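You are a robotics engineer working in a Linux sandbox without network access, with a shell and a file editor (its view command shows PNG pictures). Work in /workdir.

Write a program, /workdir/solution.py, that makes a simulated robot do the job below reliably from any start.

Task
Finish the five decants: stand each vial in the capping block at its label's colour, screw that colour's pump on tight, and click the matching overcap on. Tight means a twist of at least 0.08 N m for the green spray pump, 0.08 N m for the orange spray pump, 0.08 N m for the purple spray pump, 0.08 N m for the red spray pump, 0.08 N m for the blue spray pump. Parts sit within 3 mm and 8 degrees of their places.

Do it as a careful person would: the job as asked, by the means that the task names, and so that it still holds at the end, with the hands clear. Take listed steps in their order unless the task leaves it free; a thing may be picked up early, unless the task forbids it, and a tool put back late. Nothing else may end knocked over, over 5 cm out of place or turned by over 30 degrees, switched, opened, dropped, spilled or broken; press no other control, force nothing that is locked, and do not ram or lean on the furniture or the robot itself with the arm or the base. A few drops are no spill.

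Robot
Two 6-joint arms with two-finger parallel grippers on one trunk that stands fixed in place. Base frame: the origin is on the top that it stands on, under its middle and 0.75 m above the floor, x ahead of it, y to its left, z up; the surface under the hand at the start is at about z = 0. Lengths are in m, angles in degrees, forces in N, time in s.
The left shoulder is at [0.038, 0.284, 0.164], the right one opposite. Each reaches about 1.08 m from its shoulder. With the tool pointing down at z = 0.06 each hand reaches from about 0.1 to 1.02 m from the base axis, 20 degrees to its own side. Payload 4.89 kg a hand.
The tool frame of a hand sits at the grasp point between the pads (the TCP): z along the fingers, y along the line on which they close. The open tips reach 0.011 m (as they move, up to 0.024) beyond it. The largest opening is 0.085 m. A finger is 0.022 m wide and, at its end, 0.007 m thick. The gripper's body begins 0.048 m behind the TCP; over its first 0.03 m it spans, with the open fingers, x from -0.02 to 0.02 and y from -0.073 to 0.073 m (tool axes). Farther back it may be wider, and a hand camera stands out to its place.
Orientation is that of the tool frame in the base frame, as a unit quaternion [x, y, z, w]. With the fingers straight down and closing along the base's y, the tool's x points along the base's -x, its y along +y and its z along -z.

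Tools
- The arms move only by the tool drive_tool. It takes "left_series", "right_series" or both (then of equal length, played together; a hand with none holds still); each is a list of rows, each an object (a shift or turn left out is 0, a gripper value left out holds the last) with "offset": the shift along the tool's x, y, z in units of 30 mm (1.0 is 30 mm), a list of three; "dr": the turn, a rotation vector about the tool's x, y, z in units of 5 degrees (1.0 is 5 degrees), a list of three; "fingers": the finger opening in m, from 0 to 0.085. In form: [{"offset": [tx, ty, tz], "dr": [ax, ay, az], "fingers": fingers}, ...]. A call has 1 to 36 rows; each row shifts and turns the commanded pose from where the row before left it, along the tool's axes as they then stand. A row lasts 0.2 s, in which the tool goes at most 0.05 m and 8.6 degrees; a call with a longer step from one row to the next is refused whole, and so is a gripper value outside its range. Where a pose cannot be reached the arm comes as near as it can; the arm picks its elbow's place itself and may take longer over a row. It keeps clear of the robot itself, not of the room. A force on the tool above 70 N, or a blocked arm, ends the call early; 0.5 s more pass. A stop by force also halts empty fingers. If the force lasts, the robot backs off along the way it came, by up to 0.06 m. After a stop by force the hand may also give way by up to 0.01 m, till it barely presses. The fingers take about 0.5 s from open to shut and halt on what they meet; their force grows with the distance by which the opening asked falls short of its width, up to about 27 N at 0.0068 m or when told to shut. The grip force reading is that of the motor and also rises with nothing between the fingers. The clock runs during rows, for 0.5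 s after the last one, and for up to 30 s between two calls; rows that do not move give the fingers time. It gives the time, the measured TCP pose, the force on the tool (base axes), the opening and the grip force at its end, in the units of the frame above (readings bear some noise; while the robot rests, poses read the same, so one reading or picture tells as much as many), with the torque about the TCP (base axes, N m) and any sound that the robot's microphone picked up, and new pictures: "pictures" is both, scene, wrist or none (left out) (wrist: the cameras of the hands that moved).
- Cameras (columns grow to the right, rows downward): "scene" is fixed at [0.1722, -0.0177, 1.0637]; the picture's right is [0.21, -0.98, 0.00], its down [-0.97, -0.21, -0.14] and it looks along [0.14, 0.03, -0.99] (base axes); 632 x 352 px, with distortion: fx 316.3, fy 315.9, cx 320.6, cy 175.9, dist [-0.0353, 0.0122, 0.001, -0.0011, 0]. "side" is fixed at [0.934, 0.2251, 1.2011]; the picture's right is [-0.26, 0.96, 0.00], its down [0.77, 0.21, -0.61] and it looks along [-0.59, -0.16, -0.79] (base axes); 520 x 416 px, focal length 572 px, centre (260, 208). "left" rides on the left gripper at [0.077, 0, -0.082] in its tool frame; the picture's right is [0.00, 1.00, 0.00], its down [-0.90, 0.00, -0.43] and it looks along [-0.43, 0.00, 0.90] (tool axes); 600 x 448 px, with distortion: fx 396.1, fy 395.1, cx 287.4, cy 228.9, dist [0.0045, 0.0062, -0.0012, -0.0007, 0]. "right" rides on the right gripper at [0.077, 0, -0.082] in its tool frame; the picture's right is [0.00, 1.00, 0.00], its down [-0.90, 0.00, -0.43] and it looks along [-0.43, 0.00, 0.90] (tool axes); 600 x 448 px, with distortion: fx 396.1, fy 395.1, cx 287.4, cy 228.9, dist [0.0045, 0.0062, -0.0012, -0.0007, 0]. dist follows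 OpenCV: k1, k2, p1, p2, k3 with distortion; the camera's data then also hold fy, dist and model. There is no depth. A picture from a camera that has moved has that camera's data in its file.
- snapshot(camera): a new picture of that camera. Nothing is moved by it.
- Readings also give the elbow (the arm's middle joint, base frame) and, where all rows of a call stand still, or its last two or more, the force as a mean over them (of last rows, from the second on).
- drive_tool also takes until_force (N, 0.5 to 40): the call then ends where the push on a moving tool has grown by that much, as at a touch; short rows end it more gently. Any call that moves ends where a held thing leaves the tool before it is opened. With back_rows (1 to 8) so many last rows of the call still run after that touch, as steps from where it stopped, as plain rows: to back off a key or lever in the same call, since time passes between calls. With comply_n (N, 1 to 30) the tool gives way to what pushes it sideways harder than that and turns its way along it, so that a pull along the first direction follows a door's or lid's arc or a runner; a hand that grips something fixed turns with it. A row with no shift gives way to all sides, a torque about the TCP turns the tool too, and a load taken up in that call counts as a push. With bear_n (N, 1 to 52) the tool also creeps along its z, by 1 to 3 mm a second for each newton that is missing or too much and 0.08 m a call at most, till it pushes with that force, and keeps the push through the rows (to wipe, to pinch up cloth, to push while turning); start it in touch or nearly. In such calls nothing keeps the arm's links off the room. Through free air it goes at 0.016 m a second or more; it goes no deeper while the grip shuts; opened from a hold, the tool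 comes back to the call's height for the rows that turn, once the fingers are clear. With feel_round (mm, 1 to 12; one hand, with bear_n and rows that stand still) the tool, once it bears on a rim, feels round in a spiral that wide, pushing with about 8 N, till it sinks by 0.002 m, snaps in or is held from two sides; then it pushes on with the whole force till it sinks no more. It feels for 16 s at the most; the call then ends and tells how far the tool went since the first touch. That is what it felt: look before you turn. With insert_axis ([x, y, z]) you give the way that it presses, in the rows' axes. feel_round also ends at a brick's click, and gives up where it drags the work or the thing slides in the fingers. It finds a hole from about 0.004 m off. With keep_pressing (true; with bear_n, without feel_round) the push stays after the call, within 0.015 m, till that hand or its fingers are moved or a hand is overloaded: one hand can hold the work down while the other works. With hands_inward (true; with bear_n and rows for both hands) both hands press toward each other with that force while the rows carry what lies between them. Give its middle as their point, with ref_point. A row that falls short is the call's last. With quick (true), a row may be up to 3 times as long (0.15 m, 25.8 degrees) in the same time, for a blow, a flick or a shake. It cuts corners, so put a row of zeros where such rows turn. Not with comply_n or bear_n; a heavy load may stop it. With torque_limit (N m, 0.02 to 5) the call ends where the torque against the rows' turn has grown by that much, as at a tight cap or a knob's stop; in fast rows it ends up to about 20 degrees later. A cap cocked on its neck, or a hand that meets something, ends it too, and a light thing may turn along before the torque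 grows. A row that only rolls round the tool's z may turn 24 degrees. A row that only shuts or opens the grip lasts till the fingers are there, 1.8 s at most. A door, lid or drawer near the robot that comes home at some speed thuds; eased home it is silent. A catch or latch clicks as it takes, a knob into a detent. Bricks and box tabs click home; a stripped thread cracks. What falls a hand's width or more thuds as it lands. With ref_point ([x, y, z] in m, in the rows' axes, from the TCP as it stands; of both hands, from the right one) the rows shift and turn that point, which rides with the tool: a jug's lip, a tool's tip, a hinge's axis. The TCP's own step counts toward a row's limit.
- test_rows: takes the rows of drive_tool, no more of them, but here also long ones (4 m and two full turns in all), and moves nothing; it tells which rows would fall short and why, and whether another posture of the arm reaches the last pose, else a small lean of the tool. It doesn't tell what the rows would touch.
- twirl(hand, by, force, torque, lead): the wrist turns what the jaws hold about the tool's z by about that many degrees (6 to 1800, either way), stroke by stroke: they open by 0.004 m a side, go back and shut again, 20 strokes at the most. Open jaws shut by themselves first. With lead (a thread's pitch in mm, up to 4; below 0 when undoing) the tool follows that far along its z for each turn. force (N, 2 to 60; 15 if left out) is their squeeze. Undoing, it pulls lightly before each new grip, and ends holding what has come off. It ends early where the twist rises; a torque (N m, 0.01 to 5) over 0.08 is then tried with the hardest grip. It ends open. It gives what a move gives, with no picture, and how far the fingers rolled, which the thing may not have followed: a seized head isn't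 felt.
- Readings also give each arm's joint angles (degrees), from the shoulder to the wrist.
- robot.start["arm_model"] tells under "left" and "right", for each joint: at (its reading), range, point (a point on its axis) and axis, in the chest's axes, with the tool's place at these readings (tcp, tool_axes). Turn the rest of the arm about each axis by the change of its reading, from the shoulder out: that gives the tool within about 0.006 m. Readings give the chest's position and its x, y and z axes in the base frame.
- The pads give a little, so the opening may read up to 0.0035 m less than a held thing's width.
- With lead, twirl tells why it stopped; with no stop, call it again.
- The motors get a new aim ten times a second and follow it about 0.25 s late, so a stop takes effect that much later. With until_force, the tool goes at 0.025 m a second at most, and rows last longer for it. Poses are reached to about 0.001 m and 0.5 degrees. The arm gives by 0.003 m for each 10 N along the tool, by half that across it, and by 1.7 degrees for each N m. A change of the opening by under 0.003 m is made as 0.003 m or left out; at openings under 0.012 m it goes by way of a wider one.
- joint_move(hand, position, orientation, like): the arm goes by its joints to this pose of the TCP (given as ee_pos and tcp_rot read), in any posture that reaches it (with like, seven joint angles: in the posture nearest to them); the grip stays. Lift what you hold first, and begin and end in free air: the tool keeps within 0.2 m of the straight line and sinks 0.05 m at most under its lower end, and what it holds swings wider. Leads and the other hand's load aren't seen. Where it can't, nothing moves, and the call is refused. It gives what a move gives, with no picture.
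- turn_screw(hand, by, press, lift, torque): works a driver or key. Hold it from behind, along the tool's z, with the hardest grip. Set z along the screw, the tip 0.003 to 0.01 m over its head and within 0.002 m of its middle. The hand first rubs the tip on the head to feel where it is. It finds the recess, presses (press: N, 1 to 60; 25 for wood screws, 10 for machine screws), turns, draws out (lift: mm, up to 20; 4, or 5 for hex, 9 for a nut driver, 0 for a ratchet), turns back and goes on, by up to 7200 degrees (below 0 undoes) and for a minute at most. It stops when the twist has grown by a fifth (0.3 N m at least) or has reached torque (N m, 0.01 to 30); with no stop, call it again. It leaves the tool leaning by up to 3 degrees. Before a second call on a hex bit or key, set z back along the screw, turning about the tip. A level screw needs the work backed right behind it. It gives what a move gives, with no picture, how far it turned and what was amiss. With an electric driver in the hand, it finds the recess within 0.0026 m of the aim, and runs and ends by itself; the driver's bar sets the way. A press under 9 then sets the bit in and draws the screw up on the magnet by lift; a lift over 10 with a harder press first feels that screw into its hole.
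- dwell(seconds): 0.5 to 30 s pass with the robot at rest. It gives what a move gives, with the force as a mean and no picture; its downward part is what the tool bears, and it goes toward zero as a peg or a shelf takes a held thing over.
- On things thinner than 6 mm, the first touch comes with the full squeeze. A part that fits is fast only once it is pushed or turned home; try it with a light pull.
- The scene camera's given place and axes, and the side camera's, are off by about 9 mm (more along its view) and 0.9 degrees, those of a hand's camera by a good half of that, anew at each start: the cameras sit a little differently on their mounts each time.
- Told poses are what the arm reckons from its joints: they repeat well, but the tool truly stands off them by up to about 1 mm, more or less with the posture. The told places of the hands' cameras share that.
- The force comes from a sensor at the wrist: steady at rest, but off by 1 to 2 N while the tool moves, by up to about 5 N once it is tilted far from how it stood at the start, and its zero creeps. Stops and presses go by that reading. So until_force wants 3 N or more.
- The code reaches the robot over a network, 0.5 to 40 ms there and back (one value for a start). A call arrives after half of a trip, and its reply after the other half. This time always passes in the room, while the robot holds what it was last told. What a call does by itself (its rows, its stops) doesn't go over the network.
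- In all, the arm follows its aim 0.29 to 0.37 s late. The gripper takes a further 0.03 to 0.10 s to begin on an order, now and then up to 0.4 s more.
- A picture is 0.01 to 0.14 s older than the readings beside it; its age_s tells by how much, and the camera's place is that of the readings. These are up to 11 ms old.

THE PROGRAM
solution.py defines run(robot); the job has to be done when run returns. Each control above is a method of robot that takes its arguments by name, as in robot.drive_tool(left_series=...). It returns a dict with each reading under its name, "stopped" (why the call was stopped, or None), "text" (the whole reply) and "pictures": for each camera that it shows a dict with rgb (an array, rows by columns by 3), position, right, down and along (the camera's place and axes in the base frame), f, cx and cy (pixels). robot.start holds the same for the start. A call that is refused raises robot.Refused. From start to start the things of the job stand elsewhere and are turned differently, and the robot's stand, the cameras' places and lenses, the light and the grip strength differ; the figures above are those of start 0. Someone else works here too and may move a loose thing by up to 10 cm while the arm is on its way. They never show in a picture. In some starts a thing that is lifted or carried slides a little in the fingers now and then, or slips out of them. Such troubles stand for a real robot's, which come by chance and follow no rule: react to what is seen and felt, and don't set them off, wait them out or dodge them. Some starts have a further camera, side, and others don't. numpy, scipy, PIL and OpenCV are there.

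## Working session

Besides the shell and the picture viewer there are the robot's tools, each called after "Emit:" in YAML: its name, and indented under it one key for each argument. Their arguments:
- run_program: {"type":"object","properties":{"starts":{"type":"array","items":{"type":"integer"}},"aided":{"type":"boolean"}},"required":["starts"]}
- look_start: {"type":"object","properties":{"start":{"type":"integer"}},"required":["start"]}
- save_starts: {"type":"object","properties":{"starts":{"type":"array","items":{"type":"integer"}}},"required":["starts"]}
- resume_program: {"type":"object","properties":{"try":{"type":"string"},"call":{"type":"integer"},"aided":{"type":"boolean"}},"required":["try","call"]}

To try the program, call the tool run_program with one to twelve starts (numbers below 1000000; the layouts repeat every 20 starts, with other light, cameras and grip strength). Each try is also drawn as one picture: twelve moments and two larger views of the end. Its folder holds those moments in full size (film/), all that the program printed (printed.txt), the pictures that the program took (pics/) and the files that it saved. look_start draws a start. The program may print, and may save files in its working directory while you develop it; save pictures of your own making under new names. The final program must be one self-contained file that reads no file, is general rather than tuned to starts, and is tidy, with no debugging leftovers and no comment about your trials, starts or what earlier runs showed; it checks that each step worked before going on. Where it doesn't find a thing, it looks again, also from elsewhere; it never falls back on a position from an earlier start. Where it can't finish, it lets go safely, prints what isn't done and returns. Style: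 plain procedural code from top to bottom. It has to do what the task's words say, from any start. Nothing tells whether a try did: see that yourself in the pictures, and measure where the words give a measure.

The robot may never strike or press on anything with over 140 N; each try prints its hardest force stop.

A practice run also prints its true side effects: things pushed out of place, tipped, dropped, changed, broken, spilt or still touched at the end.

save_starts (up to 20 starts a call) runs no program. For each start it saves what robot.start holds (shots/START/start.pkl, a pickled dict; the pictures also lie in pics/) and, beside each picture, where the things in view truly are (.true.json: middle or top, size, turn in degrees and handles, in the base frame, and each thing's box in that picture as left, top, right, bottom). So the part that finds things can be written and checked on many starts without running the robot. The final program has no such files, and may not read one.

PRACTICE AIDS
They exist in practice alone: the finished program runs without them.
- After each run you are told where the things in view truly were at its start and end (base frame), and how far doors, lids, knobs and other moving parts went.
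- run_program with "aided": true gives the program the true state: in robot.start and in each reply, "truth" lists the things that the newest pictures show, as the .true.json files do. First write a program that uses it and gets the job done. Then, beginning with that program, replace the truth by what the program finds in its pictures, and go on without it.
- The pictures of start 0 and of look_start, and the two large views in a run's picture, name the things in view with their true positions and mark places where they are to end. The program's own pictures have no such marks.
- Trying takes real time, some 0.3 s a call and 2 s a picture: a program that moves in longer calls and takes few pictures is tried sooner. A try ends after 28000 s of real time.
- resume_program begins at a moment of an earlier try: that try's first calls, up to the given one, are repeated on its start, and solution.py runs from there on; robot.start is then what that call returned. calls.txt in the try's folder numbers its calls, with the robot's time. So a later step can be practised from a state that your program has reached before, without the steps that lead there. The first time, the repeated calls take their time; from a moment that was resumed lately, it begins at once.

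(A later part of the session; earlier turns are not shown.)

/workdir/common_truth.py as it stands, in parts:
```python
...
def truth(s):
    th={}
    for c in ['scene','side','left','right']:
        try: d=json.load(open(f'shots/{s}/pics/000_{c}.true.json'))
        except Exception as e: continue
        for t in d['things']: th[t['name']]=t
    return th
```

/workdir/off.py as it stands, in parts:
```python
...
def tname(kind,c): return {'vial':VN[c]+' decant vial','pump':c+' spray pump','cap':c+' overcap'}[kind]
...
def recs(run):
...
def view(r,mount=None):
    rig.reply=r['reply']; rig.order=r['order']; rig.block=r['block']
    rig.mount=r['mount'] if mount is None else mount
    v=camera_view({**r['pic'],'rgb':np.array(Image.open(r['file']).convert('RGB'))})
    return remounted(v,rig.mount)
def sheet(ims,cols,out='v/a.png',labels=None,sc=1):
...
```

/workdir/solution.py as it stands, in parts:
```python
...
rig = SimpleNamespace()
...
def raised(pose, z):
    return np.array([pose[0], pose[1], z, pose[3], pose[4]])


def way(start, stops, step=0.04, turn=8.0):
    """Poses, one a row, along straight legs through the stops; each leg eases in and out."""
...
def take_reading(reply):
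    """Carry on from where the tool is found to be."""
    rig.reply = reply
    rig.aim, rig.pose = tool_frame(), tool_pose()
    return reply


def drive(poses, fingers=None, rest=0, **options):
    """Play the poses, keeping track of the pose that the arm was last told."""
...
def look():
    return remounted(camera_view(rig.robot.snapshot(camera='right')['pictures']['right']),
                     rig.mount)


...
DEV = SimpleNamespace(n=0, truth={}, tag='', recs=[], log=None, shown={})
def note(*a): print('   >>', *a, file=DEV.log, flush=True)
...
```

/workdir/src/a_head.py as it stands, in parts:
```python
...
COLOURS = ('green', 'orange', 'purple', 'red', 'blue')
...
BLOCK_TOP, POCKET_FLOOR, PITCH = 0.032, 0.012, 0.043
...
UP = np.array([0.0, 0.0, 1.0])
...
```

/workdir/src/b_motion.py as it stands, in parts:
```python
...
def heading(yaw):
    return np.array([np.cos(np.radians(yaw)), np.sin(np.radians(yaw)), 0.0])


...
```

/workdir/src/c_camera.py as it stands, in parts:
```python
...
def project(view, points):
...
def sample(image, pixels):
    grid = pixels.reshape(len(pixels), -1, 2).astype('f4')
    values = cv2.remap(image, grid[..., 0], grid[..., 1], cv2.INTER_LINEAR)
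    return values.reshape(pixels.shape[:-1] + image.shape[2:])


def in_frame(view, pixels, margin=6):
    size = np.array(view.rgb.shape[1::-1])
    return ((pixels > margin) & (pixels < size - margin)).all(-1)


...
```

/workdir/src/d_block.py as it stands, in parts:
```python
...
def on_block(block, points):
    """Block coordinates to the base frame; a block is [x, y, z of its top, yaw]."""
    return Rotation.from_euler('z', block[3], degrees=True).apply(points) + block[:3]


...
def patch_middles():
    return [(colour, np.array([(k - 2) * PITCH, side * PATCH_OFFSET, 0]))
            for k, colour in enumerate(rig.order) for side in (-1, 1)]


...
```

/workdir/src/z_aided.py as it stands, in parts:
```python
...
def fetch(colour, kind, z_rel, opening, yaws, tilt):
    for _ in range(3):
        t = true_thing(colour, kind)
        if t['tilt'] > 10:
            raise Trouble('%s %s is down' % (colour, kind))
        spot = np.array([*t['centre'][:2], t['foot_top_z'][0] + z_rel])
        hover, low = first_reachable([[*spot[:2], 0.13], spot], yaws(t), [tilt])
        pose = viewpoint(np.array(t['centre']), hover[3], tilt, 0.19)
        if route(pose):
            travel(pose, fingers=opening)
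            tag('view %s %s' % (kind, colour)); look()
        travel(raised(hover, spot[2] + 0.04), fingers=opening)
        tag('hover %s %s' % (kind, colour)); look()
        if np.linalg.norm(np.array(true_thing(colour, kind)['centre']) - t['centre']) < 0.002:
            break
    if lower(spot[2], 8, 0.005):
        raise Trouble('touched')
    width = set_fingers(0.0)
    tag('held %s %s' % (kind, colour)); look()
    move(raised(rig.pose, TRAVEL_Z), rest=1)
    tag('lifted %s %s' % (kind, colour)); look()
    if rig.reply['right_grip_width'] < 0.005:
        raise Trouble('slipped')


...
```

Emit:
run_program:
  starts: [2,3,5,6]
  aided: true

```text
start 2: the program ran to its end; ended at 107 s after 127 calls; force stops 0; side effects: fresh violet is still touched; something was spilt; picture: runs/013_start2/film.png
truly, at the start (base frame, m): capping block middle [0.236, 0.089, 0.016], turned -102.0 degrees; citrus decant vial middle [0.252, 0.357, 0.034], turned -108.0 degrees; amber decant vial middle [0.181, 0.295, 0.034], turned -108.0 degrees; violet decant vial middle [0.218, 0.255, 0.034], turned -108.0 degrees; cedar decant vial middle [0.235, 0.306, 0.034], turned -108.0 degrees; marine decant vial middle [0.198, 0.347, 0.034], turned -108.0 degrees; green spray pump middle [0.305, -0.161, 0.036], turned -85.0 degrees; green overcap middle [0.259, -0.202, 0.034], turned -85.0 degrees; orange spray pump middle [0.311, -0.235, 0.036], turned -85.0 degrees; orange overcap middle [0.25, -0.092, 0.034], turned -85.0 degrees; purple spray pump middle [0.299, -0.088, 0.036], turned -85.0 degrees; purple overcap middle [0.262, -0.239, 0.034], turned -85.0 degrees; red spray pump middle [0.308, -0.198, 0.036], turned -85.0 degrees; red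 overcap middle [0.253, -0.128, 0.034], turned -85.0 degrees; blue spray pump middle [0.302, -0.124, 0.036], turned -85.0 degrees; blue overcap middle [0.256, -0.165, 0.034], turned -85.0 degrees
truly, at the end (base frame, m): capping block middle [0.236, 0.089, 0.016], turned -102.0 degrees; citrus decant vial middle [0.254, 0.173, 0.04], turned -102.0 degrees; amber decant vial middle [0.241, 0.107, 0.043], turned 76.0 degrees; violet decant vial middle [0.237, 0.09, 0.08], turned -102.0 degrees; cedar decant vial middle [0.235, 0.306, 0.034], turned -108.0 degrees; marine decant vial middle [0.198, 0.347, 0.034], turned -108.0 degrees; green spray pump middle [0.305, -0.161, 0.036], turned -85.0 degrees; green overcap middle [0.259, -0.202, 0.034], turned -85.0 degrees; orange spray pump middle [0.311, -0.235, 0.036], turned -85.0 degrees; orange overcap middle [0.25, -0.092, 0.034], turned -85.0 degrees; purple spray pump middle [0.299, -0.088, 0.036], turned -85.0 degrees; purple overcap middle [0.262, -0.239, 0.034], turned -85.0 degrees; red spray pump middle [0.308, -0.198, 0.036], turned -85.0 degrees; red overcap middle [0.253, -0.128, 0.034], turned -85.0 degrees; blue spray pump middle [0.302, -0.124, 0.036], turned -85.0 degrees; blue overcap middle [0.256, -0.165, 0.034], turned -85.0 degrees
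do_vial purple the hand did not get through: out of reach
gave up: the hand did not get through: out of reach

start 3: the program ran to its end; ended at 561 s after 476 calls; force stops 0; side effects: none; picture: runs/013_start3/film.png
truly, at the start (base frame, m): capping block middle [0.232, 0.091, 0.016], turned -97.0 degrees; citrus decant vial middle [0.331, 0.363, 0.034], turned -94.0 degrees; amber decant vial middle [0.278, 0.285, 0.034], turned -94.0 degrees; violet decant vial middle [0.324, 0.255, 0.034], turned -94.0 degrees; cedar decant vial middle [0.328, 0.309, 0.034], turned -94.0 degrees; marine decant vial middle [0.198, 0.294, 0.028], turned 63.0 degrees; green spray pump middle [0.28, -0.139, 0.036], turned -74.0 degrees; green overcap middle [0.242, -0.189, 0.034], turned -74.0 degrees; orange spray pump middle [0.3, -0.211, 0.036], turned -74.0 degrees; orange overcap middle [0.211, -0.082, 0.034], turned -74.0 degrees; purple spray pump middle [0.259, -0.068, 0.036], turned -74.0 degrees; purple overcap middle [0.252, -0.224, 0.034], turned -74.0 degrees; red spray pump middle [0.29, -0.175, 0.036], turned -74.0 degrees; red overcap middle [0.221, -0.118, 0.034], turned -74.0 degrees; blue spray pump middle [0.269, -0.104, 0.036], turned -74.0 degrees; blue overcap middle [0.232, -0.153, 0.034], turned -74.0 degrees
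truly, at the end (base frame, m): capping block middle [0.233, 0.091, 0.016], turned -97.0 degrees; citrus decant vial middle [0.244, 0.176, 0.04], turned -98.0 degrees; amber decant vial middle [0.238, 0.134, 0.04], turned -97.0 degrees; violet decant vial middle [0.233, 0.091, 0.04], turned -98.0 degrees; cedar decant vial middle [0.228, 0.049, 0.04], turned -96.0 degrees; marine decant vial middle [0.223, 0.006, 0.04], turned 83.0 degrees; green spray pump middle [0.244, 0.176, 0.056], turned 6.0 degrees; green overcap middle [0.244, 0.176, 0.073], turned -57.0 degrees; orange spray pump middle [0.238, 0.134, 0.056], turned 5.0 degrees; orange overcap middle [0.238, 0.134, 0.073], turned -54.0 degrees; purple spray pump middle [0.233, 0.091, 0.056], turned 12.0 degrees; purple overcap middle [0.233, 0.091, 0.073], turned -55.0 degrees; red spray pump middle [0.228, 0.049, 0.056], turned 6.0 degrees; red overcap middle [0.228, 0.049, 0.073], turned -55.0 degrees; blue spray pump middle [0.223, 0.006, 0.056], turned 6.0 degrees; blue overcap middle [0.223, 0.006, 0.073], turned -54.0 degrees

start 5: the program ran to its end; ended at 573 s after 476 calls; force stops 0; side effects: something was spilt; picture: runs/013_start5/film.png
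truly, at the start (base frame, m): capping block middle [0.215, 0.059, 0.016], turned 157.0 degrees; citrus decant vial middle [0.266, 0.37, 0.034], turned -65.0 degrees; amber decant vial middle [0.258, 0.276, 0.034], turned -65.0 degrees; violet decant vial middle [0.313, 0.272, 0.034], turned -65.0 degrees; cedar decant vial middle [0.29, 0.321, 0.034], turned -65.0 degrees; marine decant vial middle [0.235, 0.325, 0.034], turned -65.0 degrees; green spray pump middle [0.253, -0.146, 0.036], turned -82.0 degrees; green overcap middle [0.209, -0.189, 0.034], turned -82.0 degrees; orange spray pump middle [0.263, -0.219, 0.036], turned -82.0 degrees; orange overcap middle [0.194, -0.079, 0.034], turned -82.0 degrees; purple spray pump middle [0.243, -0.072, 0.036], turned -82.0 degrees; purple overcap middle [0.214, -0.226, 0.034], turned -82.0 degrees; red spray pump middle [0.258, -0.182, 0.036], turned -82.0 degrees; red overcap middle [0.199, -0.116, 0.034], turned -82.0 degrees; blue spray pump middle [0.248, -0.109, 0.036], turned -82.0 degrees; blue overcap middle [0.204, -0.152, 0.034], turned -82.0 degrees
truly, at the end (base frame, m): capping block middle [0.215, 0.059, 0.016], turned 157.0 degrees; citrus decant vial middle [0.294, 0.026, 0.04], turned -113.0 degrees; amber decant vial middle [0.255, 0.043, 0.04], turned -113.0 degrees; violet decant vial middle [0.208, 0.044, 0.043], turned 67.0 degrees; cedar decant vial middle [0.176, 0.076, 0.04], turned -113.0 degrees; marine decant vial middle [0.136, 0.092, 0.04], turned -114.0 degrees; green spray pump middle [0.294, 0.026, 0.056], turned 6.0 degrees; green overcap middle [0.294, 0.026, 0.073], turned -56.0 degrees; orange spray pump middle [0.255, 0.043, 0.056], turned 4.0 degrees; orange overcap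 middle [0.255, 0.043, 0.073], turned -57.0 degrees; purple spray pump middle [0.314, 0.077, 0.007], turned 96.0 degrees; purple overcap middle [0.188, 0.172, 0.008], turned -157.0 degrees; red spray pump middle [0.176, 0.076, 0.056], turned -1.0 degrees; red overcap middle [0.176, 0.076, 0.073], turned -68.0 degrees; blue spray pump middle [0.136, 0.092, 0.056], turned -3.0 degrees; blue overcap middle [0.136, 0.093, 0.074], turned -60.0 degrees

start 6: the program ran to its end; ended at 63 s after 70 calls; force stops 0; side effects: none; picture: runs/013_start6/film.png
truly, at the start (base frame, m): capping block middle [0.204, 0.115, 0.016], turned 66.0 degrees; citrus decant vial middle [0.281, 0.393, 0.034], turned -100.0 degrees; amber decant vial middle [0.219, 0.322, 0.034], turned -100.0 degrees; violet decant vial middle [0.262, 0.287, 0.034], turned -100.0 degrees; cedar decant vial middle [0.271, 0.34, 0.034], turned -100.0 degrees; marine decant vial middle [0.229, 0.375, 0.034], turned -100.0 degrees; green spray pump middle [0.284, -0.11, 0.036], turned -90.0 degrees; green overcap middle [0.235, -0.147, 0.034], turned -90.0 degrees; orange spray pump middle [0.285, -0.184, 0.036], turned -90.0 degrees; orange overcap middle [0.234, -0.036, 0.034], turned -90.0 degrees; purple spray pump middle [0.284, -0.036, 0.036], turned -90.0 degrees; purple overcap middle [0.235, -0.184, 0.034], turned -90.0 degrees; red spray pump middle [0.285, -0.147, 0.036], turned -90.0 degrees; red overcap middle [0.234, -0.073, 0.034], turned -90.0 degrees; blue spray pump middle [0.284, -0.073, 0.036], turned -90.0 degrees; blue overcap middle [0.234, -0.11, 0.034], turned -90.0 degrees
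truly, at the end (base frame, m): capping block middle [0.204, 0.115, 0.016], turned 66.0 degrees; citrus decant vial middle [0.29, 0.388, 0.037], turned -103.0 degrees; amber decant vial middle [0.219, 0.322, 0.034], turned -100.0 degrees; violet decant vial middle [0.262, 0.287, 0.034], turned -100.0 degrees; cedar decant vial middle [0.271, 0.34, 0.034], turned -100.0 degrees; marine decant vial middle [0.229, 0.375, 0.034], turned -100.0 degrees; green spray pump middle [0.284, -0.11, 0.036], turned -90.0 degrees; green overcap middle [0.235, -0.147, 0.034], turned -90.0 degrees; orange spray pump middle [0.285, -0.184, 0.036], turned -90.0 degrees; orange overcap middle [0.234, -0.036, 0.034], turned -90.0 degrees; purple spray pump middle [0.284, -0.036, 0.036], turned -90.0 degrees; purple overcap middle [0.235, -0.184, 0.034], turned -90.0 degrees; red spray pump middle [0.285, -0.147, 0.036], turned -90.0 degrees; red overcap middle [0.234, -0.073, 0.034], turned -90.0 degrees; blue spray pump middle [0.284, -0.073, 0.036], turned -90.0 degrees; blue overcap middle [0.234, -0.11, 0.034], turned -90.0 degrees
do_vial green the hand did not get through: stopped in row 5 (right hand): the held thing left the tool; the commanded pose is now the measured one
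gave up: the hand did not get through: stopped in row 5 (right hand): the held thing left the tool; the commanded pose is now the measured one
```

```bash
cd /workdir; grep -h "real time" runs/013*/log.txt; echo S2; sed -n '/pic held vial orange/,$p' runs/013_start2/log.txt | cut -c1-230 | head -50; echo S6;  sed -n '/pic hover vial green/,$p' runs/013_start6/log.txt | cut -c1-260
```

```text
   >> real time 130 cpu 3
   >> real time 688 cpu 7
   >> real time 840 cpu 8
   >> real time 64 cpu 3
S2
#94 pic held vial orange
#95 84s drive  [180.2,293.9,165.5] yaw=252.1 z=[4.6,14.2] F=[-0.6,-1.0,-0.4] Tz=-0.01 w=20.7  
#96 pic lifted vial orange
      T amber decant vial [180, 295, 137] -108.0 0 rel[-0.2, 1.1, -28.5]
#100 87s drive  [246.1,131.7,165.0] yaw=257.9 z=[3.1,14.4] F=[-1.0,0.1,0.0] Tz=-0.03 w=20.7  
#101 pic over orange
      T amber decant vial [246, 133, 136] -102.0 0 rel[-0.1, 1.3, -29.0]
   >> block [-0.05 -0.12 -0.08 -0.01]
#102 88s drive  [246.0,131.7,100.1] yaw=257.9 z=[3.1,14.9] F=[-0.8,-0.7,1.0] Tz=0.0 w=20.7  
#103 pic near vial orange
      T amber decant vial [246, 133, 71] -102.0 0 rel[0.0, 1.3, -29.1]
#104 90s drive {'until_force': 5} [246.0,131.9,88.4] yaw=257.9 z=[3.1,14.9] F=[-0.3,-0.9,1.5] Tz=0.0 w=20.7 stopped in row 6 (right hand): the force on the tool changed by as much as was asked; the commanded pose now lies on the r
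#105 91s drive  [245.3,131.4,88.2] yaw=258.3 z=[3.0,14.5] F=[-0.9,-0.7,0.1] Tz=-0.02 w=36.4  
#106 93s drive  [246.0,131.7,139.9] yaw=258.3 z=[3.0,14.5] F=[-0.8,-0.3,-0.8] Tz=-0.04 w=36.4  
#107 pic after vial orange
      T amber decant vial [240, 106, 43] 78.0 90 
#112 95s drive  [215.0,248.8,134.4] yaw=252.2 z=[4.4,13.8] F=[-0.5,-0.9,0.6] Tz=0.0 w=36.4  
#113 pic view vial purple
#115 97s drive  [217.9,254.7,101.8] yaw=252.2 z=[4.4,13.8] F=[-0.5,-1.0,0.5] Tz=0.01 w=36.4  
#116 pic hover vial purple
#117 100s drive {'until_force': 8} [218.1,254.9,62.2] yaw=252.2 z=[4.8,14.3] F=[-1.1,0.4,0.6] Tz=-0.03 w=36.4  
#118 101s drive  [218.1,254.9,62.2] yaw=252.2 z=[4.8,14.3] F=[-1.1,0.2,1.0] Tz=-0.03 w=21.1  
#119 pic held vial purple
#120 103s drive  [217.5,254.1,165.1] yaw=252.2 z=[4.8,14.3] F=[-0.1,-1.2,-0.7] Tz=0.01 w=21.1  
#121 pic lifted vial purple
      T violet decant vial [218, 254, 137] -108.0 0 rel[0.5, -0.1, -28.1]
#125 105s drive  [236.0,89.0,165.2] yaw=257.6 z=[3.2,14.7] F=[-0.2,-0.7,-1.1] Tz=-0.02 w=21.1  
#126 pic over purple
      T violet decant vial [236, 89, 137] -103.0 0 rel[0.0, 0.0, -28.2]
   >> block [-0.23 -0.12  0.23  0.04]
#127 107s drive  [236.9,90.2,108.6] yaw=258.0 z=[3.2,15.0] F=[-2.9,-2.4,19.2] Tz=-0.01 w=21.1  
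   >> TROUBLE do_vial purple the hand did not get through: out of reach
   >> real time 130 cpu 3
S6
#66 pic hover vial green
#67 60s drive {'until_force': 8} [280.8,392.7,61.8] yaw=259.9 z=[2.4,14.6] F=[-0.5,0.2,0.7] Tz=0.0 w=36.0  
#68 61s drive  [280.6,392.9,62.0] yaw=260.0 z=[2.7,14.4] F=[-0.6,0.5,0.7] Tz=-0.02 w=20.9  
#69 pic held vial green
#70 63s drive  [280.5,392.2,163.7] yaw=260.0 z=[2.8,14.4] F=[-0.3,0.1,0.3] Tz=-0.03 w=0.0 stopped in row 5 (right hand): the held thing left the tool; the commanded pose is now the measured one 
   >> TROUBLE do_vial green the hand did not get through: stopped in row 5 (right hand): the held thing left the tool; the commanded pose is now the measured one
   >> real time 64 cpu 3
```

```bash
cd /workdir; echo S5; sed -n '/pic held vial purple/,/pic view vial red/p' runs/013_start5/log.txt | cut -c1-230; for s in 3 5; do echo S$s; grep -E "rel|heard|left the|stuck" runs/013_start$s/log.txt | grep -v drive | cut -c9-80 | awk '{printf "%s %s %s %s|", $1,$(NF-4),$(NF-3),$(NF-2)$(NF-1)$NF} END{print ""}'; done
```

```text
S5
#119 pic held vial purple
#120 104s drive  [313.5,270.7,164.9] yaw=294.7 z=[-6.2,13.3] F=[0.6,0.1,-0.1] Tz=0.06 w=21.3  
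#121 pic lifted vial purple
      T violet decant vial [314, 272, 136] -65.0 0 rel[0.5, 1.3, -28.9]
#125 106s drive  [215.3,58.3,164.7] yaw=247.3 z=[5.5,13.9] F=[1.0,0.0,-0.3] Tz=0.06 w=21.3  
#126 pic over purple
      T violet decant vial [216, 59, 136] -112.0 0 rel[0.7, 0.7, -28.7]
   >> block [-0.03  0.14  0.09 -0.02]
#127 108s drive  [214.5,57.9,100.1] yaw=247.3 z=[5.5,13.9] F=[0.4,0.1,0.0] Tz=0.05 w=21.3  
#128 pic near vial purple
      T violet decant vial [216, 59, 72] -112.0 0 rel[1.5, 1.1, -28.1]
#129 110s drive {'until_force': 5} [214.8,59.3,88.1] yaw=247.4 z=[5.9,13.7] F=[0.6,0.0,0.4] Tz=0.05 w=21.3 stopped in row 6 (right hand): the force on the tool changed by as much as was asked; the commanded pose now lies on the ro
#130 111s drive  [214.7,59.2,88.0] yaw=247.4 z=[5.9,13.7] F=[0.7,0.2,0.4] Tz=0.06 w=36.4  
#131 112s drive  [214.9,58.8,139.9] yaw=247.4 z=[5.9,13.6] F=[1.2,-0.2,-0.5] Tz=0.04 w=36.4  
#132 pic after vial purple
      T violet decant vial [204, 33, 43] 67.0 90 
#137 115s drive  [293.4,315.5,134.9] yaw=295.0 z=[-6.3,13.4] F=[1.1,-0.9,0.8] Tz=0.07 w=36.4  
#138 pic view vial red
S3
citrus -94.0 0 rel[0.8,0.4,-28.5]|citrus -97.0 0 rel[0.5,-0.4,-28.2]|citrus -97.0 0 rel[0.5,-0.2,-28.0]|amber -94.0 2 rel[0.4,1.5,-42.4]|amber -97.0 2 rel[0.6,0.6,-42.2]|amber -97.0 2 rel[0.8,0.6,-42.6]|violet -93.0 0 rel[-0.1,0.8,-29.1]|violet -97.0 0 rel[-0.3,0.9,-29.3]|violet -97.0 0 rel[0.5,1.6,-29.1]|cedar -95.0 0 rel[0.4,0.5,-29.0]|cedar -97.0 0 rel[-0.1,0.0,-28.8]|cedar -97.0 1 rel[0.8,0.7,-28.8]|marine 63.0 0 rel[0.1,-0.1,-29.4]|marine 83.0 0 rel[0.1,-0.8,-28.9]|marine 83.0 0 rel[0.0,0.1,-29.4]|green -74.0 0 rel[0.1,0.0,-30.4]|green 6.0 0 rel[0.0,-0.2,-30.7]|green 6.0 0 rel[0.3,0.0,-31.3]|S5
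citrus -65.0 0 rel[0.8,0.5,-28.9]|citrus -112.0 0 rel[0.8,-0.2,-28.5]|citrus -112.0 0 rel[0.9,0.3,-28.3]|amber -65.0 0 rel[0.6,1.3,-29.1]|amber -112.0 0 rel[0.5,1.2,-29.1]|amber -112.0 0 rel[0.7,1.2,-28.7]|violet -65.0 0 rel[0.5,1.3,-28.9]|violet -112.0 0 rel[0.7,0.7,-28.7]|violet -112.0 0 rel[1.5,1.1,-28.1]|cedar -65.0 0 rel[-0.3,1.0,-27.7]|cedar -112.0 0 rel[0.2,1.3,-28.1]|cedar -113.0 0 rel[1.3,1.0,-28.3]|marine -65.0 0 rel[0.1,0.1,-28.8]|marine -112.0 0 rel[0.6,0.6,-29.1]|marine -112.0 0 rel[0.6,0.8,-28.6]|green -82.0 0 rel[-0.3,0.4,-30.8]|green -1.0 0 rel[0.0,-1.1,-30.8]|green -1.0 0 rel[-0.1,-0.9,-30.4]|orange -82.0 0 rel[0.2,0.0,-30.2]|orange -2.0 0 rel[0.8,-0.5,-29.9]|orange -2.0 0 rel[0.5,-0.4,-30.4]|awk: cmd. line:1: (FILENAME=- FNR=19) fatal: attempt to access field -1
awk: cmd. line:1: (FILENAME=- FNR=22) fatal: attempt to access field -1
```

```bash
cd /workdir; ls runs/013_start6/film; python - <<'E'
from PIL import Image
im=Image.open('runs/013_start6/film.png'); print(im.size)
E
sed -i 's/^def rdir(run): .*/def rdir(run): return glob.glob("runs\/%03d_start%s"%(int(str(run).split(".")[0]),str(run).split(".")[1] if "." in str(run) else "*"))[0]/; s/r\[.run.\]=int(run)/r["run"]=run/' off.py; grep -n "twirl\|heard\|until_force': 25\|until_force': 4}" runs/013_start3/log.txt | cut -c1-210 | head -24
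```

```text
00_0s.png
01_6s.png
02_13s.png
03_18s.png
04_23s.png
05_29s.png
06_34s.png
07_39s.png
08_48s.png
09_56s.png
10_61s.png
11_63s.png
(1280, 1000)
183:#210 214s twirl {'by': 400,'force': 15,'torque': 0.1,'lead': 1.5} [243.6,175.1,86.2] yaw=256.0 z=[-0.0,-0.9] F=[0.0,0.3,-0.4] Tz=0.0 w=21.3 the twist at the wrist rose to the torque asked for ['fingers roll
206:#237 269s twirl {'by': 400,'force': 15,'torque': 0.1,'lead': 1.5} [237.7,132.9,86.6] yaw=253.5 z=[0.1,-0.5] F=[-0.1,0.3,0.2] Tz=0.01 w=21.3 the twist at the wrist rose to the torque asked for ['fingers roll
234:#267 334s twirl {'by': 400,'force': 15,'torque': 0.1,'lead': 1.5} [232.7,90.7,86.1] yaw=144.7 z=[-0.5,1.0] F=[-0.1,0.3,0.4] Tz=0.0 w=21.3 the twist at the wrist rose to the torque asked for ['fingers rolled
257:#294 380s twirl {'by': 400,'force': 15,'torque': 0.1,'lead': 1.5} [227.3,48.1,86.5] yaw=138.5 z=[0.2,-0.1] F=[-0.2,0.2,0.5] Tz=0.01 w=21.3 the twist at the wrist rose to the torque asked for ['fingers rolle
280:#321 427s twirl {'by': 400,'force': 15,'torque': 0.1,'lead': 1.5} [222.3,6.5,85.8] yaw=139.3 z=[0.1,-0.5] F=[-0.3,0.2,0.0] Tz=-0.01 w=20.3 the twist at the wrist rose to the torque asked for ['fingers rolle
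301:#345 445s drive {'until_force': 4} [243.0,176.7,104.1] yaw=200.3 z=[-0.3,0.2] F=[-0.4,0.0,0.6] Tz=0.01 w=15.7 stopped in row 11 (right hand): the force on the tool changed by as much as was asked; the comma
308:#351 454s drive {'until_force': 25} [242.8,177.0,110.3] yaw=199.8 z=[0.2,0.4] F=[-0.8,0.1,2.2] Tz=-0.01 w=0.0 stopped in row 16 (right hand): the force on the tool changed by as much as was asked; the comma
328:#375 471s drive {'until_force': 4} [237.4,133.5,94.7] yaw=200.0 z=[0.1,0.2] F=[-0.3,0.5,1.3] Tz=0.0 w=15.7 stopped in row 13 (right hand): the force on the tool changed by as much as was asked; the commande
335:#381 480s drive {'until_force': 25} [238.2,134.2,110.5] yaw=200.0 z=[-0.3,0.5] F=[-0.8,0.3,3.0] Tz=-0.02 w=0.0 stopped in row 15 (right hand): the force on the tool changed by as much as was asked; the comm
355:#405 498s drive {'until_force': 4} [232.9,90.8,104.0] yaw=200.3 z=[0.1,-0.3] F=[-0.1,0.3,0.3] Tz=-0.01 w=15.7 stopped in row 11 (right hand): the force on the tool changed by as much as was asked; the comma
362:#411 507s drive {'until_force': 25} [232.5,91.3,110.4] yaw=199.8 z=[0.0,-0.2] F=[-0.4,0.4,3.3] Tz=-0.02 w=0.0 stopped in row 15 (right hand): the force on the tool changed by as much as was asked; the comma
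382:#435 524s drive {'until_force': 4} [227.3,48.6,93.8] yaw=200.0 z=[0.0,0.0] F=[-0.6,0.2,0.7] Tz=0.01 w=15.7 stopped in row 13 (right hand): the force on the tool changed by as much as was asked; the commande
389:#441 532s drive {'until_force': 25} [228.0,48.7,110.3] yaw=200.0 z=[0.0,0.0] F=[0.0,-0.1,3.3] Tz=0.0 w=0.0 stopped in row 14 (right hand): the force on the tool changed by as much as was asked; the commande
409:#465 550s drive {'until_force': 4} [221.8,5.9,94.4] yaw=199.9 z=[0.0,-0.1] F=[-0.3,0.1,1.3] Tz=0.0 w=15.7 stopped in row 13 (right hand): the force on the tool changed by as much as was asked; the commanded
416:#471 558s drive {'until_force': 25} [222.1,6.8,110.4] yaw=199.9 z=[-0.1,0.5] F=[-0.6,0.8,3.6] Tz=-0.01 w=0.0 stopped in row 15 (right hand): the force on the tool changed by as much as was asked; the comman
```

View /workdir/runs/013_start6/film.png

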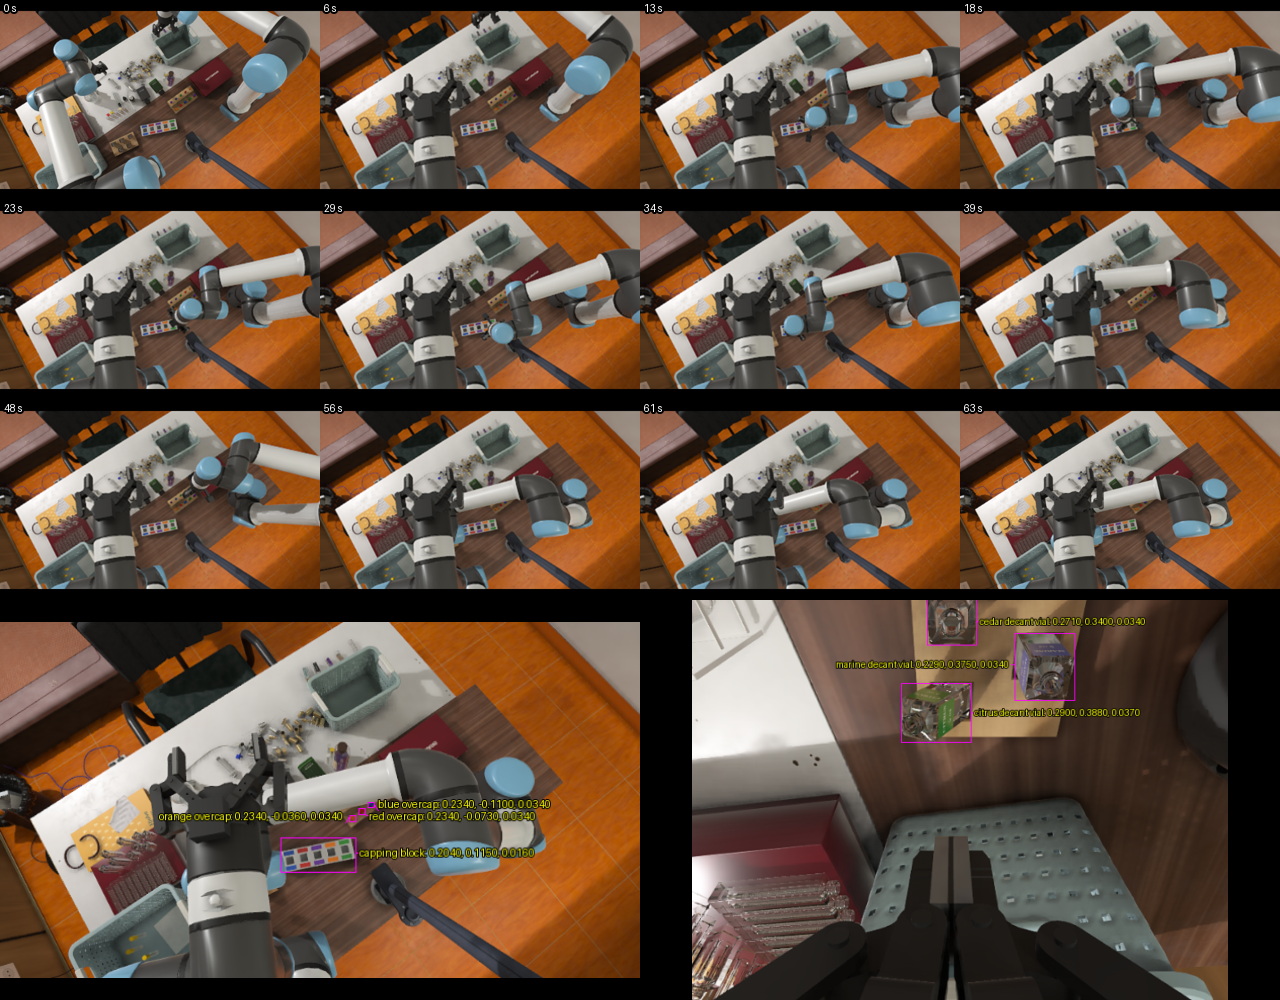

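```bash
cd /workdir; cat > src/z_exp.py <<'E'
def run(robot):
    rig.robot = robot; take_reading(robot.start); rig.mount = np.zeros(6)
    for z in (0.067, 0.072, 0.077, 0.082, 0.087, 0.092, 0.097, 0.102, 0.11, 0.12, 0.14, 0.165):
        drive(way(rig.pose, [raised(rig.pose, z)], 0.005)); look()
        t = DEV.truth['citrus decant vial']; note(t['centre'], t['tilt'])
        if rig.reply['right_grip_width'] < 0.01: break
E
cat src/{a_head,b_motion,c_camera,d_block,z_exp,dev}.py > solution.py; python -c "import solution"
```

```text
(no output)
```

Emit:
resume_program:
  try: "013_start6"
  call: 68
  aided: true

```text
start 6: the program ran to its end; ended at 76 s after 24 calls; force stops 0; side effects: fresh citrus is still touched; picture: runs/014_start6/film.png
truly, at the start (base frame, m): capping block middle [0.204, 0.115, 0.016], turned 66.0 degrees; citrus decant vial middle [0.281, 0.393, 0.034], turned -100.0 degrees; amber decant vial middle [0.219, 0.322, 0.034], turned -100.0 degrees; violet decant vial middle [0.262, 0.287, 0.034], turned -100.0 degrees; cedar decant vial middle [0.271, 0.34, 0.034], turned -100.0 degrees; marine decant vial middle [0.229, 0.375, 0.034], turned -100.0 degrees; green spray pump middle [0.284, -0.11, 0.036], turned -90.0 degrees; green overcap middle [0.235, -0.147, 0.034], turned -90.0 degrees; orange spray pump middle [0.285, -0.184, 0.036], turned -90.0 degrees; orange overcap middle [0.234, -0.036, 0.034], turned -90.0 degrees; purple spray pump middle [0.284, -0.036, 0.036], turned -90.0 degrees; purple overcap middle [0.235, -0.184, 0.034], turned -90.0 degrees; red spray pump middle [0.285, -0.147, 0.036], turned -90.0 degrees; red overcap middle [0.234, -0.073, 0.034], turned -90.0 degrees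; blue spray pump middle [0.284, -0.073, 0.036], turned -90.0 degrees; blue overcap middle [0.234, -0.11, 0.034], turned -90.0 degrees
truly, at the end (base frame, m): capping block middle [0.204, 0.115, 0.016], turned 66.0 degrees; citrus decant vial middle [0.281, 0.393, 0.131], turned -100.0 degrees; amber decant vial middle [0.219, 0.322, 0.034], turned -100.0 degrees; violet decant vial middle [0.262, 0.287, 0.034], turned -100.0 degrees; cedar decant vial middle [0.271, 0.34, 0.034], turned -100.0 degrees; marine decant vial middle [0.229, 0.375, 0.034], turned -100.0 degrees; green spray pump middle [0.284, -0.11, 0.036], turned -90.0 degrees; green overcap middle [0.235, -0.147, 0.034], turned -90.0 degrees; orange spray pump middle [0.285, -0.184, 0.036], turned -90.0 degrees; orange overcap middle [0.234, -0.036, 0.034], turned -90.0 degrees; purple spray pump middle [0.284, -0.036, 0.036], turned -90.0 degrees; purple overcap middle [0.235, -0.184, 0.034], turned -90.0 degrees; red spray pump middle [0.285, -0.147, 0.036], turned -90.0 degrees; red overcap middle [0.234, -0.073, 0.034], turned -90.0 degrees; blue spray pump middle [0.284, -0.073, 0.036], turned -90.0 degrees; blue overcap middle [0.234, -0.11, 0.034], turned -90.0 degrees
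```

```bash
cd /workdir; grep -v "   T " runs/014*/log.txt | grep -v pic | cut -c1-200
```

```text
#1 62s drive  [280.9,392.6,66.7] yaw=259.9 z=[2.4,14.6] F=[-0.2,0.1,0.0] Tz=-0.02 w=21.2  
   >> [0.28, 0.394, 0.034] 1
#3 63s drive  [280.9,392.5,72.2] yaw=259.9 z=[2.4,14.6] F=[-0.2,0.1,-0.4] Tz=-0.01 w=20.9  
   >> [0.28, 0.394, 0.039] 1
#5 64s drive  [281.0,392.6,77.2] yaw=259.9 z=[2.4,14.8] F=[-0.3,0.1,-0.6] Tz=-0.02 w=20.9  
   >> [0.28, 0.394, 0.044] 1
#7 66s drive  [280.8,392.8,81.8] yaw=259.9 z=[2.4,14.8] F=[-0.1,0.1,-0.2] Tz=-0.02 w=20.9  
   >> [0.28, 0.394, 0.048] 1
#9 66s drive  [280.7,392.3,86.6] yaw=259.9 z=[2.4,14.6] F=[-0.8,-0.1,-0.5] Tz=-0.05 w=20.9  
   >> [0.28, 0.394, 0.053] 1
#11 68s drive  [280.9,392.6,91.9] yaw=259.9 z=[2.4,14.8] F=[-0.3,0.3,0.0] Tz=-0.02 w=20.9  
   >> [0.28, 0.394, 0.059] 1
#13 69s drive  [280.9,392.7,96.9] yaw=259.9 z=[2.4,14.8] F=[0.1,0.3,-0.5] Tz=-0.01 w=20.9  
   >> [0.28, 0.394, 0.063] 1
#15 70s drive  [280.7,392.4,101.5] yaw=259.9 z=[2.4,14.8] F=[0.0,0.1,-0.7] Tz=-0.02 w=20.9  
   >> [0.28, 0.394, 0.068] 1
#17 71s drive  [281.0,392.6,109.8] yaw=259.9 z=[2.4,14.8] F=[-0.1,0.0,-0.5] Tz=-0.01 w=20.9  
   >> [0.28, 0.394, 0.076] 1
#19 72s drive  [280.2,392.0,119.3] yaw=259.9 z=[2.4,14.6] F=[-0.2,0.1,-0.5] Tz=-0.01 w=20.9  
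   >> [0.28, 0.393, 0.086] 1
#21 74s drive  [281.2,391.9,139.5] yaw=259.9 z=[2.4,14.8] F=[-0.4,-0.2,-0.4] Tz=-0.02 w=20.9  
   >> [0.28, 0.393, 0.106] 1
#23 76s drive  [281.2,391.8,164.5] yaw=259.9 z=[2.4,14.6] F=[-0.3,0.3,-0.4] Tz=-0.03 w=20.9  
   >> [0.281, 0.393, 0.131] 1
   >> real time 24 cpu 1
```

```bash
cd /workdir; cat src/{a_head,b_motion,c_camera,d_block,z_aided,dev}.py > solution.py; python - <<'E'
from off import *
ims=[];lab=[]
for run in ('12','13.2','13.3','13.5','13.6'):
    R=recs(run); S3=[r for r in R if r['tag']=='survey'][:3]
    for r in S3: ims.append(np.array(Image.open(r['file']).convert('RGB'))[20:330,60:540]); lab.append(f"{run}#{r['n']}")
sheet(ims,3,labels=lab,sc=1.15)
E
```

```text
(no output)
```

View /workdir/v/a.png

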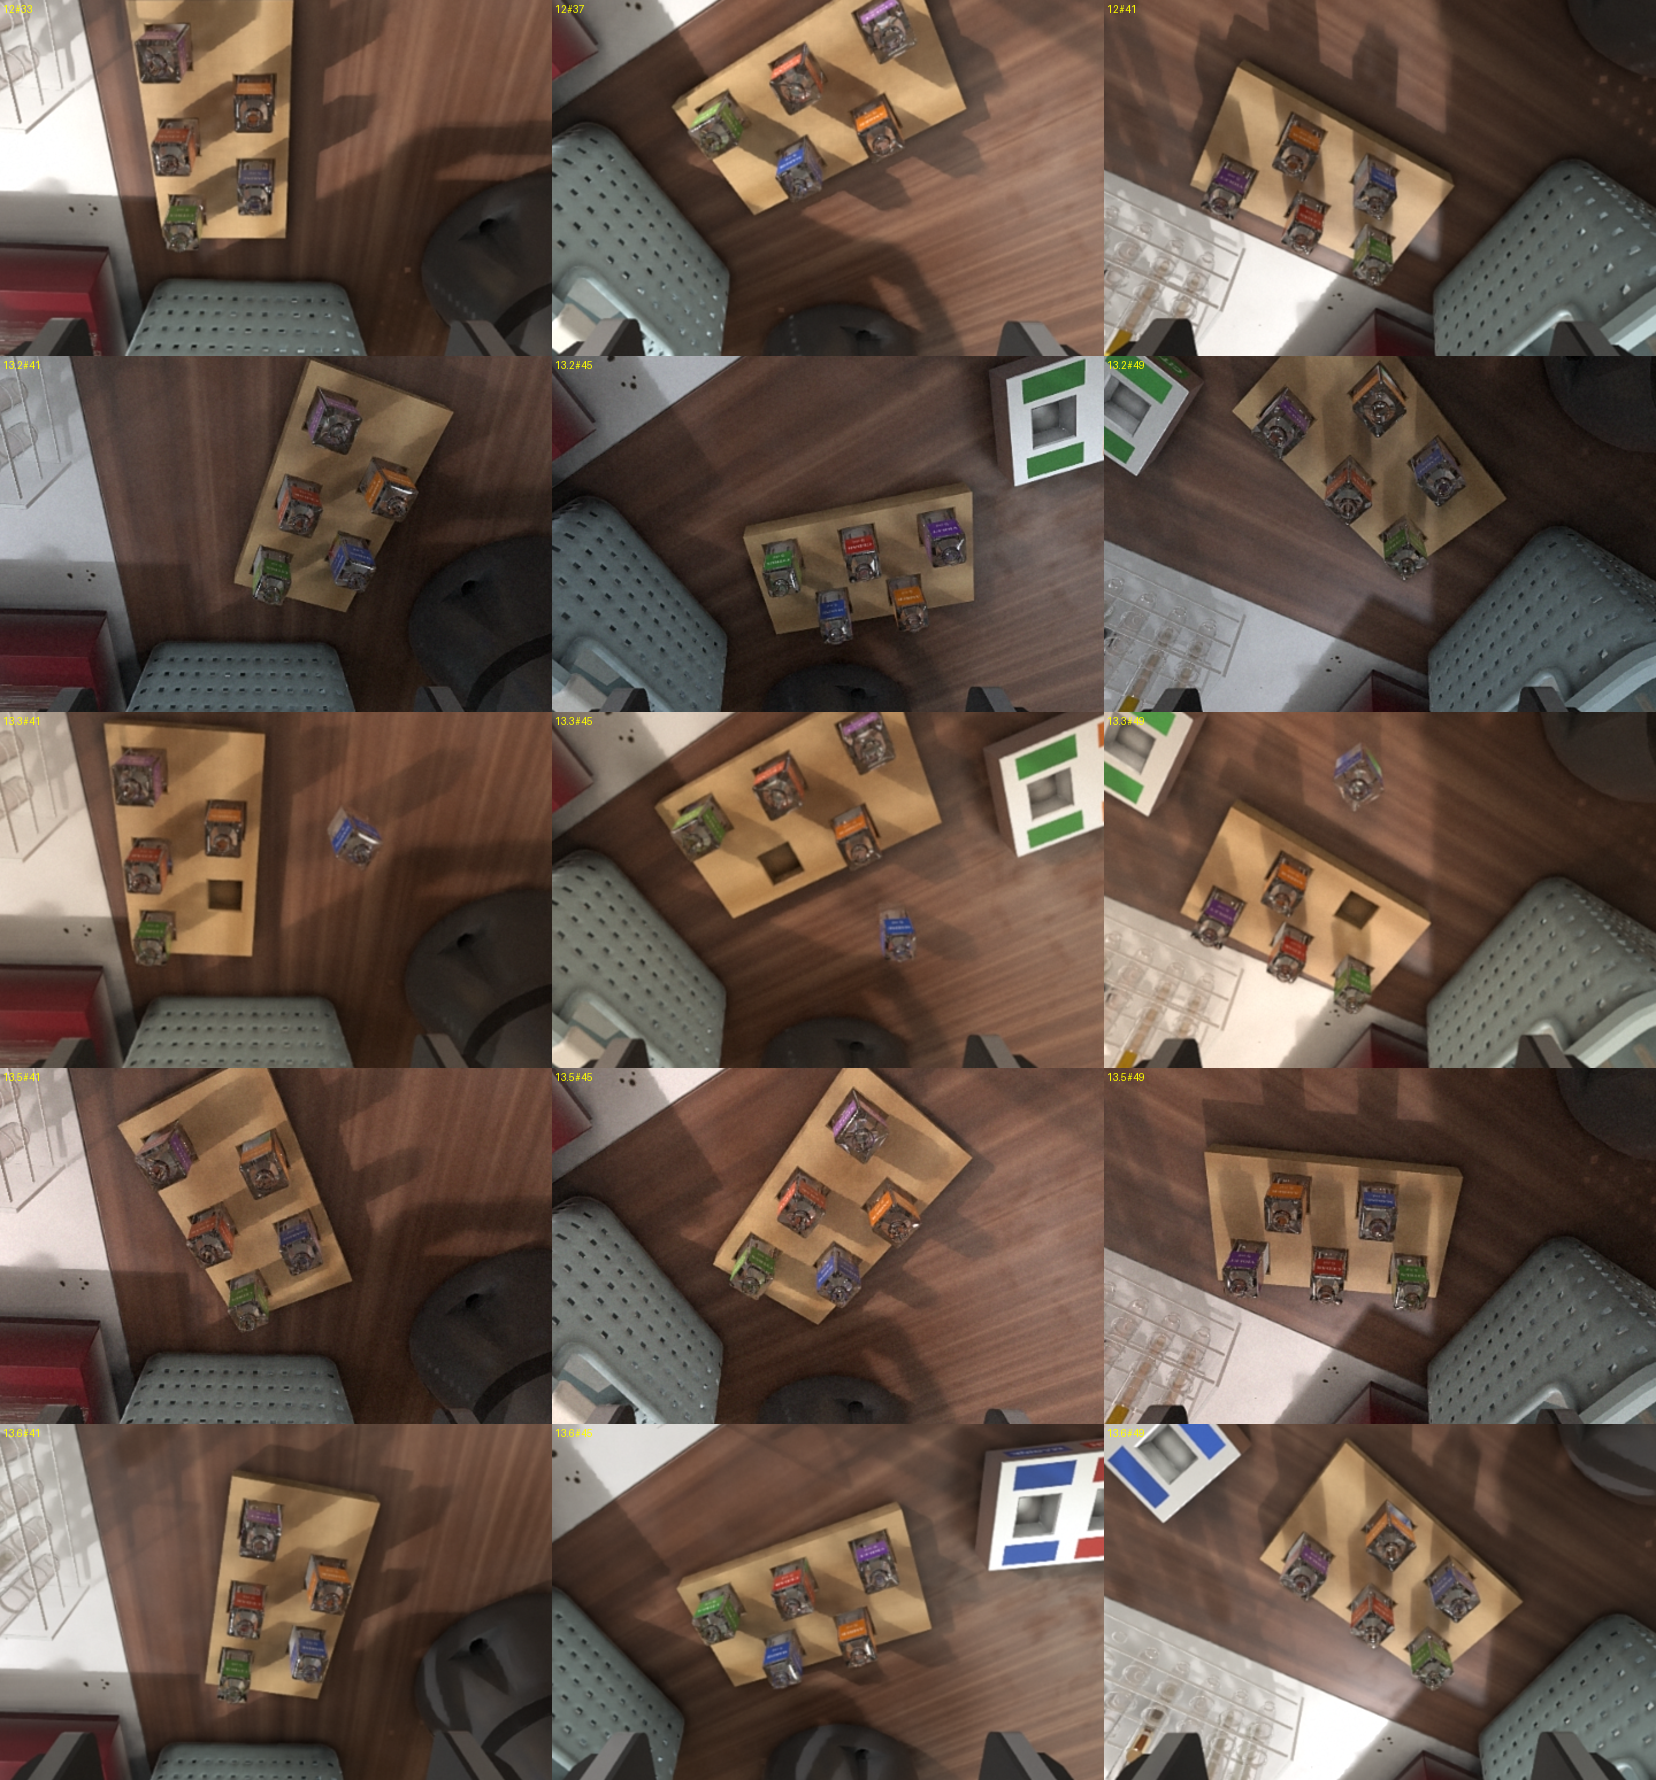

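```bash
cd /workdir; cat > t6.py <<'E'
from off import *
def grey(v,block):
    P=on_block(block,[[(k+.5)*PITCH,y,0] for k in(-2,-1,0,1) for y in np.linspace(-.025,.025,9)])
    uv=project(v,P); ok=in_frame(v,uv); return sample(v.rgb.astype('f4'),uv[ok][:,None])[:,0]
PAL={'green':(0,200,0),'orange':(255,150,0),'purple':(200,0,255),'red':(255,0,0),'blue':(0,100,255),'desk':(120,80,60),'tan':(230,210,140),'grey':(255,255,255)}
def feat(px):
    px=px+6.0; l=np.log(px); return np.stack([l[:,0]-l[:,1],l[:,1]-l[:,2]],1)
ims=[];lab=[]
for run in ('12','13.2','13.3','13.5','13.6'):
    R=recs(run); m=R[-1]['mount']; D={}
    for r in R[1:8]:
        r['order']=R[-1]['order']; v=view(r,m); b=R[-1]['block']
        D.setdefault(('grey',0),[]).append(grey(v,b))
        for c,mid in patch_middles():
            uv=project(v,on_block(b,mid+np.array([[x,0,0] for x in np.linspace(-.01,.01,5)]))); uv=uv[in_frame(v,uv)&(uv[:,1]<270)]
            if len(uv): D.setdefault((c,0),[]).append(sample(v.rgb.astype('f4'),uv[:,None])[:,0])
    g=np.concatenate(D['grey',0]); print(run,'grey',np.percentile(g,[10,50,90],axis=0).round().tolist(),{c:np.median(np.concatenate(D[c,0]),0).round().tolist() for c in COLOURS})
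    for r in R:
        if not r['tag'].startswith(('view','hover','survey')): continue
        v=view(r,m); im=cv2.GaussianBlur(v.rgb.astype('f4'),(0,0),0.8)
        for c in COLOURS:
            t=r['T'].get(tname('vial',c))
            if t and t['tilt']<3 and t['foot_top_z'][0]<0.008:
                for k in range(4):
                    n=heading(t['yaw']+90*k); s=np.cross(UP,n); o=np.array([*t['centre'][:2],t['foot_top_z'][0]])+n*0.0105
                    d=v.place-o; d/=np.linalg.norm(d)
                    if d@n>0.45:
                        P=np.array([o+s*a+UP*z for a in np.linspace(-.006,.006,4) for z in np.linspace(.024,.036,4)]); uv=project(v,P); uv=uv[in_frame(v,uv)&(uv[:,1]<290)]
                        if len(uv): D.setdefault((c,1),[]).append(sample(im,uv[:,None])[:,0])
                P=np.array([[*t['centre'][:2],0.02]])+[heading(t['yaw']+a)*0.024 for a in (0,180)]; uv=project(v,P); uv=uv[in_frame(v,uv)&(uv[:,1]<270)]
            for kind,z,rr in(('pump',0.0645,.003),('cap',0.047,.005)):
                t=r['T'].get(tname(kind,c))
                if t and t['tilt']<3 and t['foot_top_z'][1]<0.07:
                    P=np.array([[*t['centre'][:2],zz]+heading(a)*rr*.7 for a in range(0,360,90) for zz in (z,z-.008,z-.016)]); uv=project(v,P); uv=uv[in_frame(v,uv)&(uv[:,1]<270)]
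                    if len(uv): D.setdefault((c,2),[]).append(sample(im,uv[:,None])[:,0])
                    if kind=='pump':
                        P=np.array([[*t['centre'][:2],0.04]+heading(t['yaw']+a)*0.0185 for a in (-20,0,20)]); uv=project(v,P); uv=uv[in_frame(v,uv)&(uv[:,1]<270)]
                        if len(uv): D.setdefault(('tan',1),[]).append(sample(im,uv[:,None])[:,0])
        P=np.array([[x,y,0] for x in np.linspace(.1,.16,5) for y in np.linspace(-.2,-.08,5)]+[[x,y,0] for x in np.linspace(.14,.16,3) for y in np.linspace(.25,.35,5)]); uv=project(v,P); uv=uv[in_frame(v,uv)&(uv[:,1]<270)]
        if len(uv): D.setdefault(('desk',1),[]).append(sample(im,uv[:,None])[:,0])
    f0=np.median(feat(g),0)
    for kinds in((0,1),(2,)):
        W=np.zeros((400,400,3),'u1'); W[250,::4]=90; W[::4,130]=90
        for (c,k),px in sorted(D.items(),key=lambda a:-a[0][1]):
            if k in kinds or c in('desk','tan'):
                f=feat(np.concatenate(px))-f0
                for a,b in f: 
                    x,y=int(130+a*130),int(250-b*130)
                    if 0<=x<399 and 0<=y<399: W[y:y+1+(k==0),x:x+1+(k==0)]=PAL[c] if k else (255,255,255)
        ims.append(W); lab.append(run+(' labels' if 0 in kinds else ' parts'))
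sheet(ims,4,labels=lab)
E
python t6.py
```

```text
Traceback (most recent call last):
  File "/workdir/t6.py", line 13, in <module>
    D.setdefault(('grey',0),[]).append(grey(v,b))
                                       ~~~~^^^^^
  File "/workdir/t6.py", line 4, in grey
    uv=project(v,P); ok=in_frame(v,uv); return sample(v.rgb.astype('f4'),uv[ok][:,None])[:,0]
                                               ~~~~~~^^^^^^^^^^^^^^^^^^^^^^^^^^^^^^^^^^^
  File "/workdir/solution.py", line 229, in sample
    grid = pixels.reshape(len(pixels), -1, 2).astype('f4')
           ~~~~~~~~~~~~~~^^^^^^^^^^^^^^^^^^^^
ValueError: cannot reshape array of size 0 into shape (0,newaxis,2)
```

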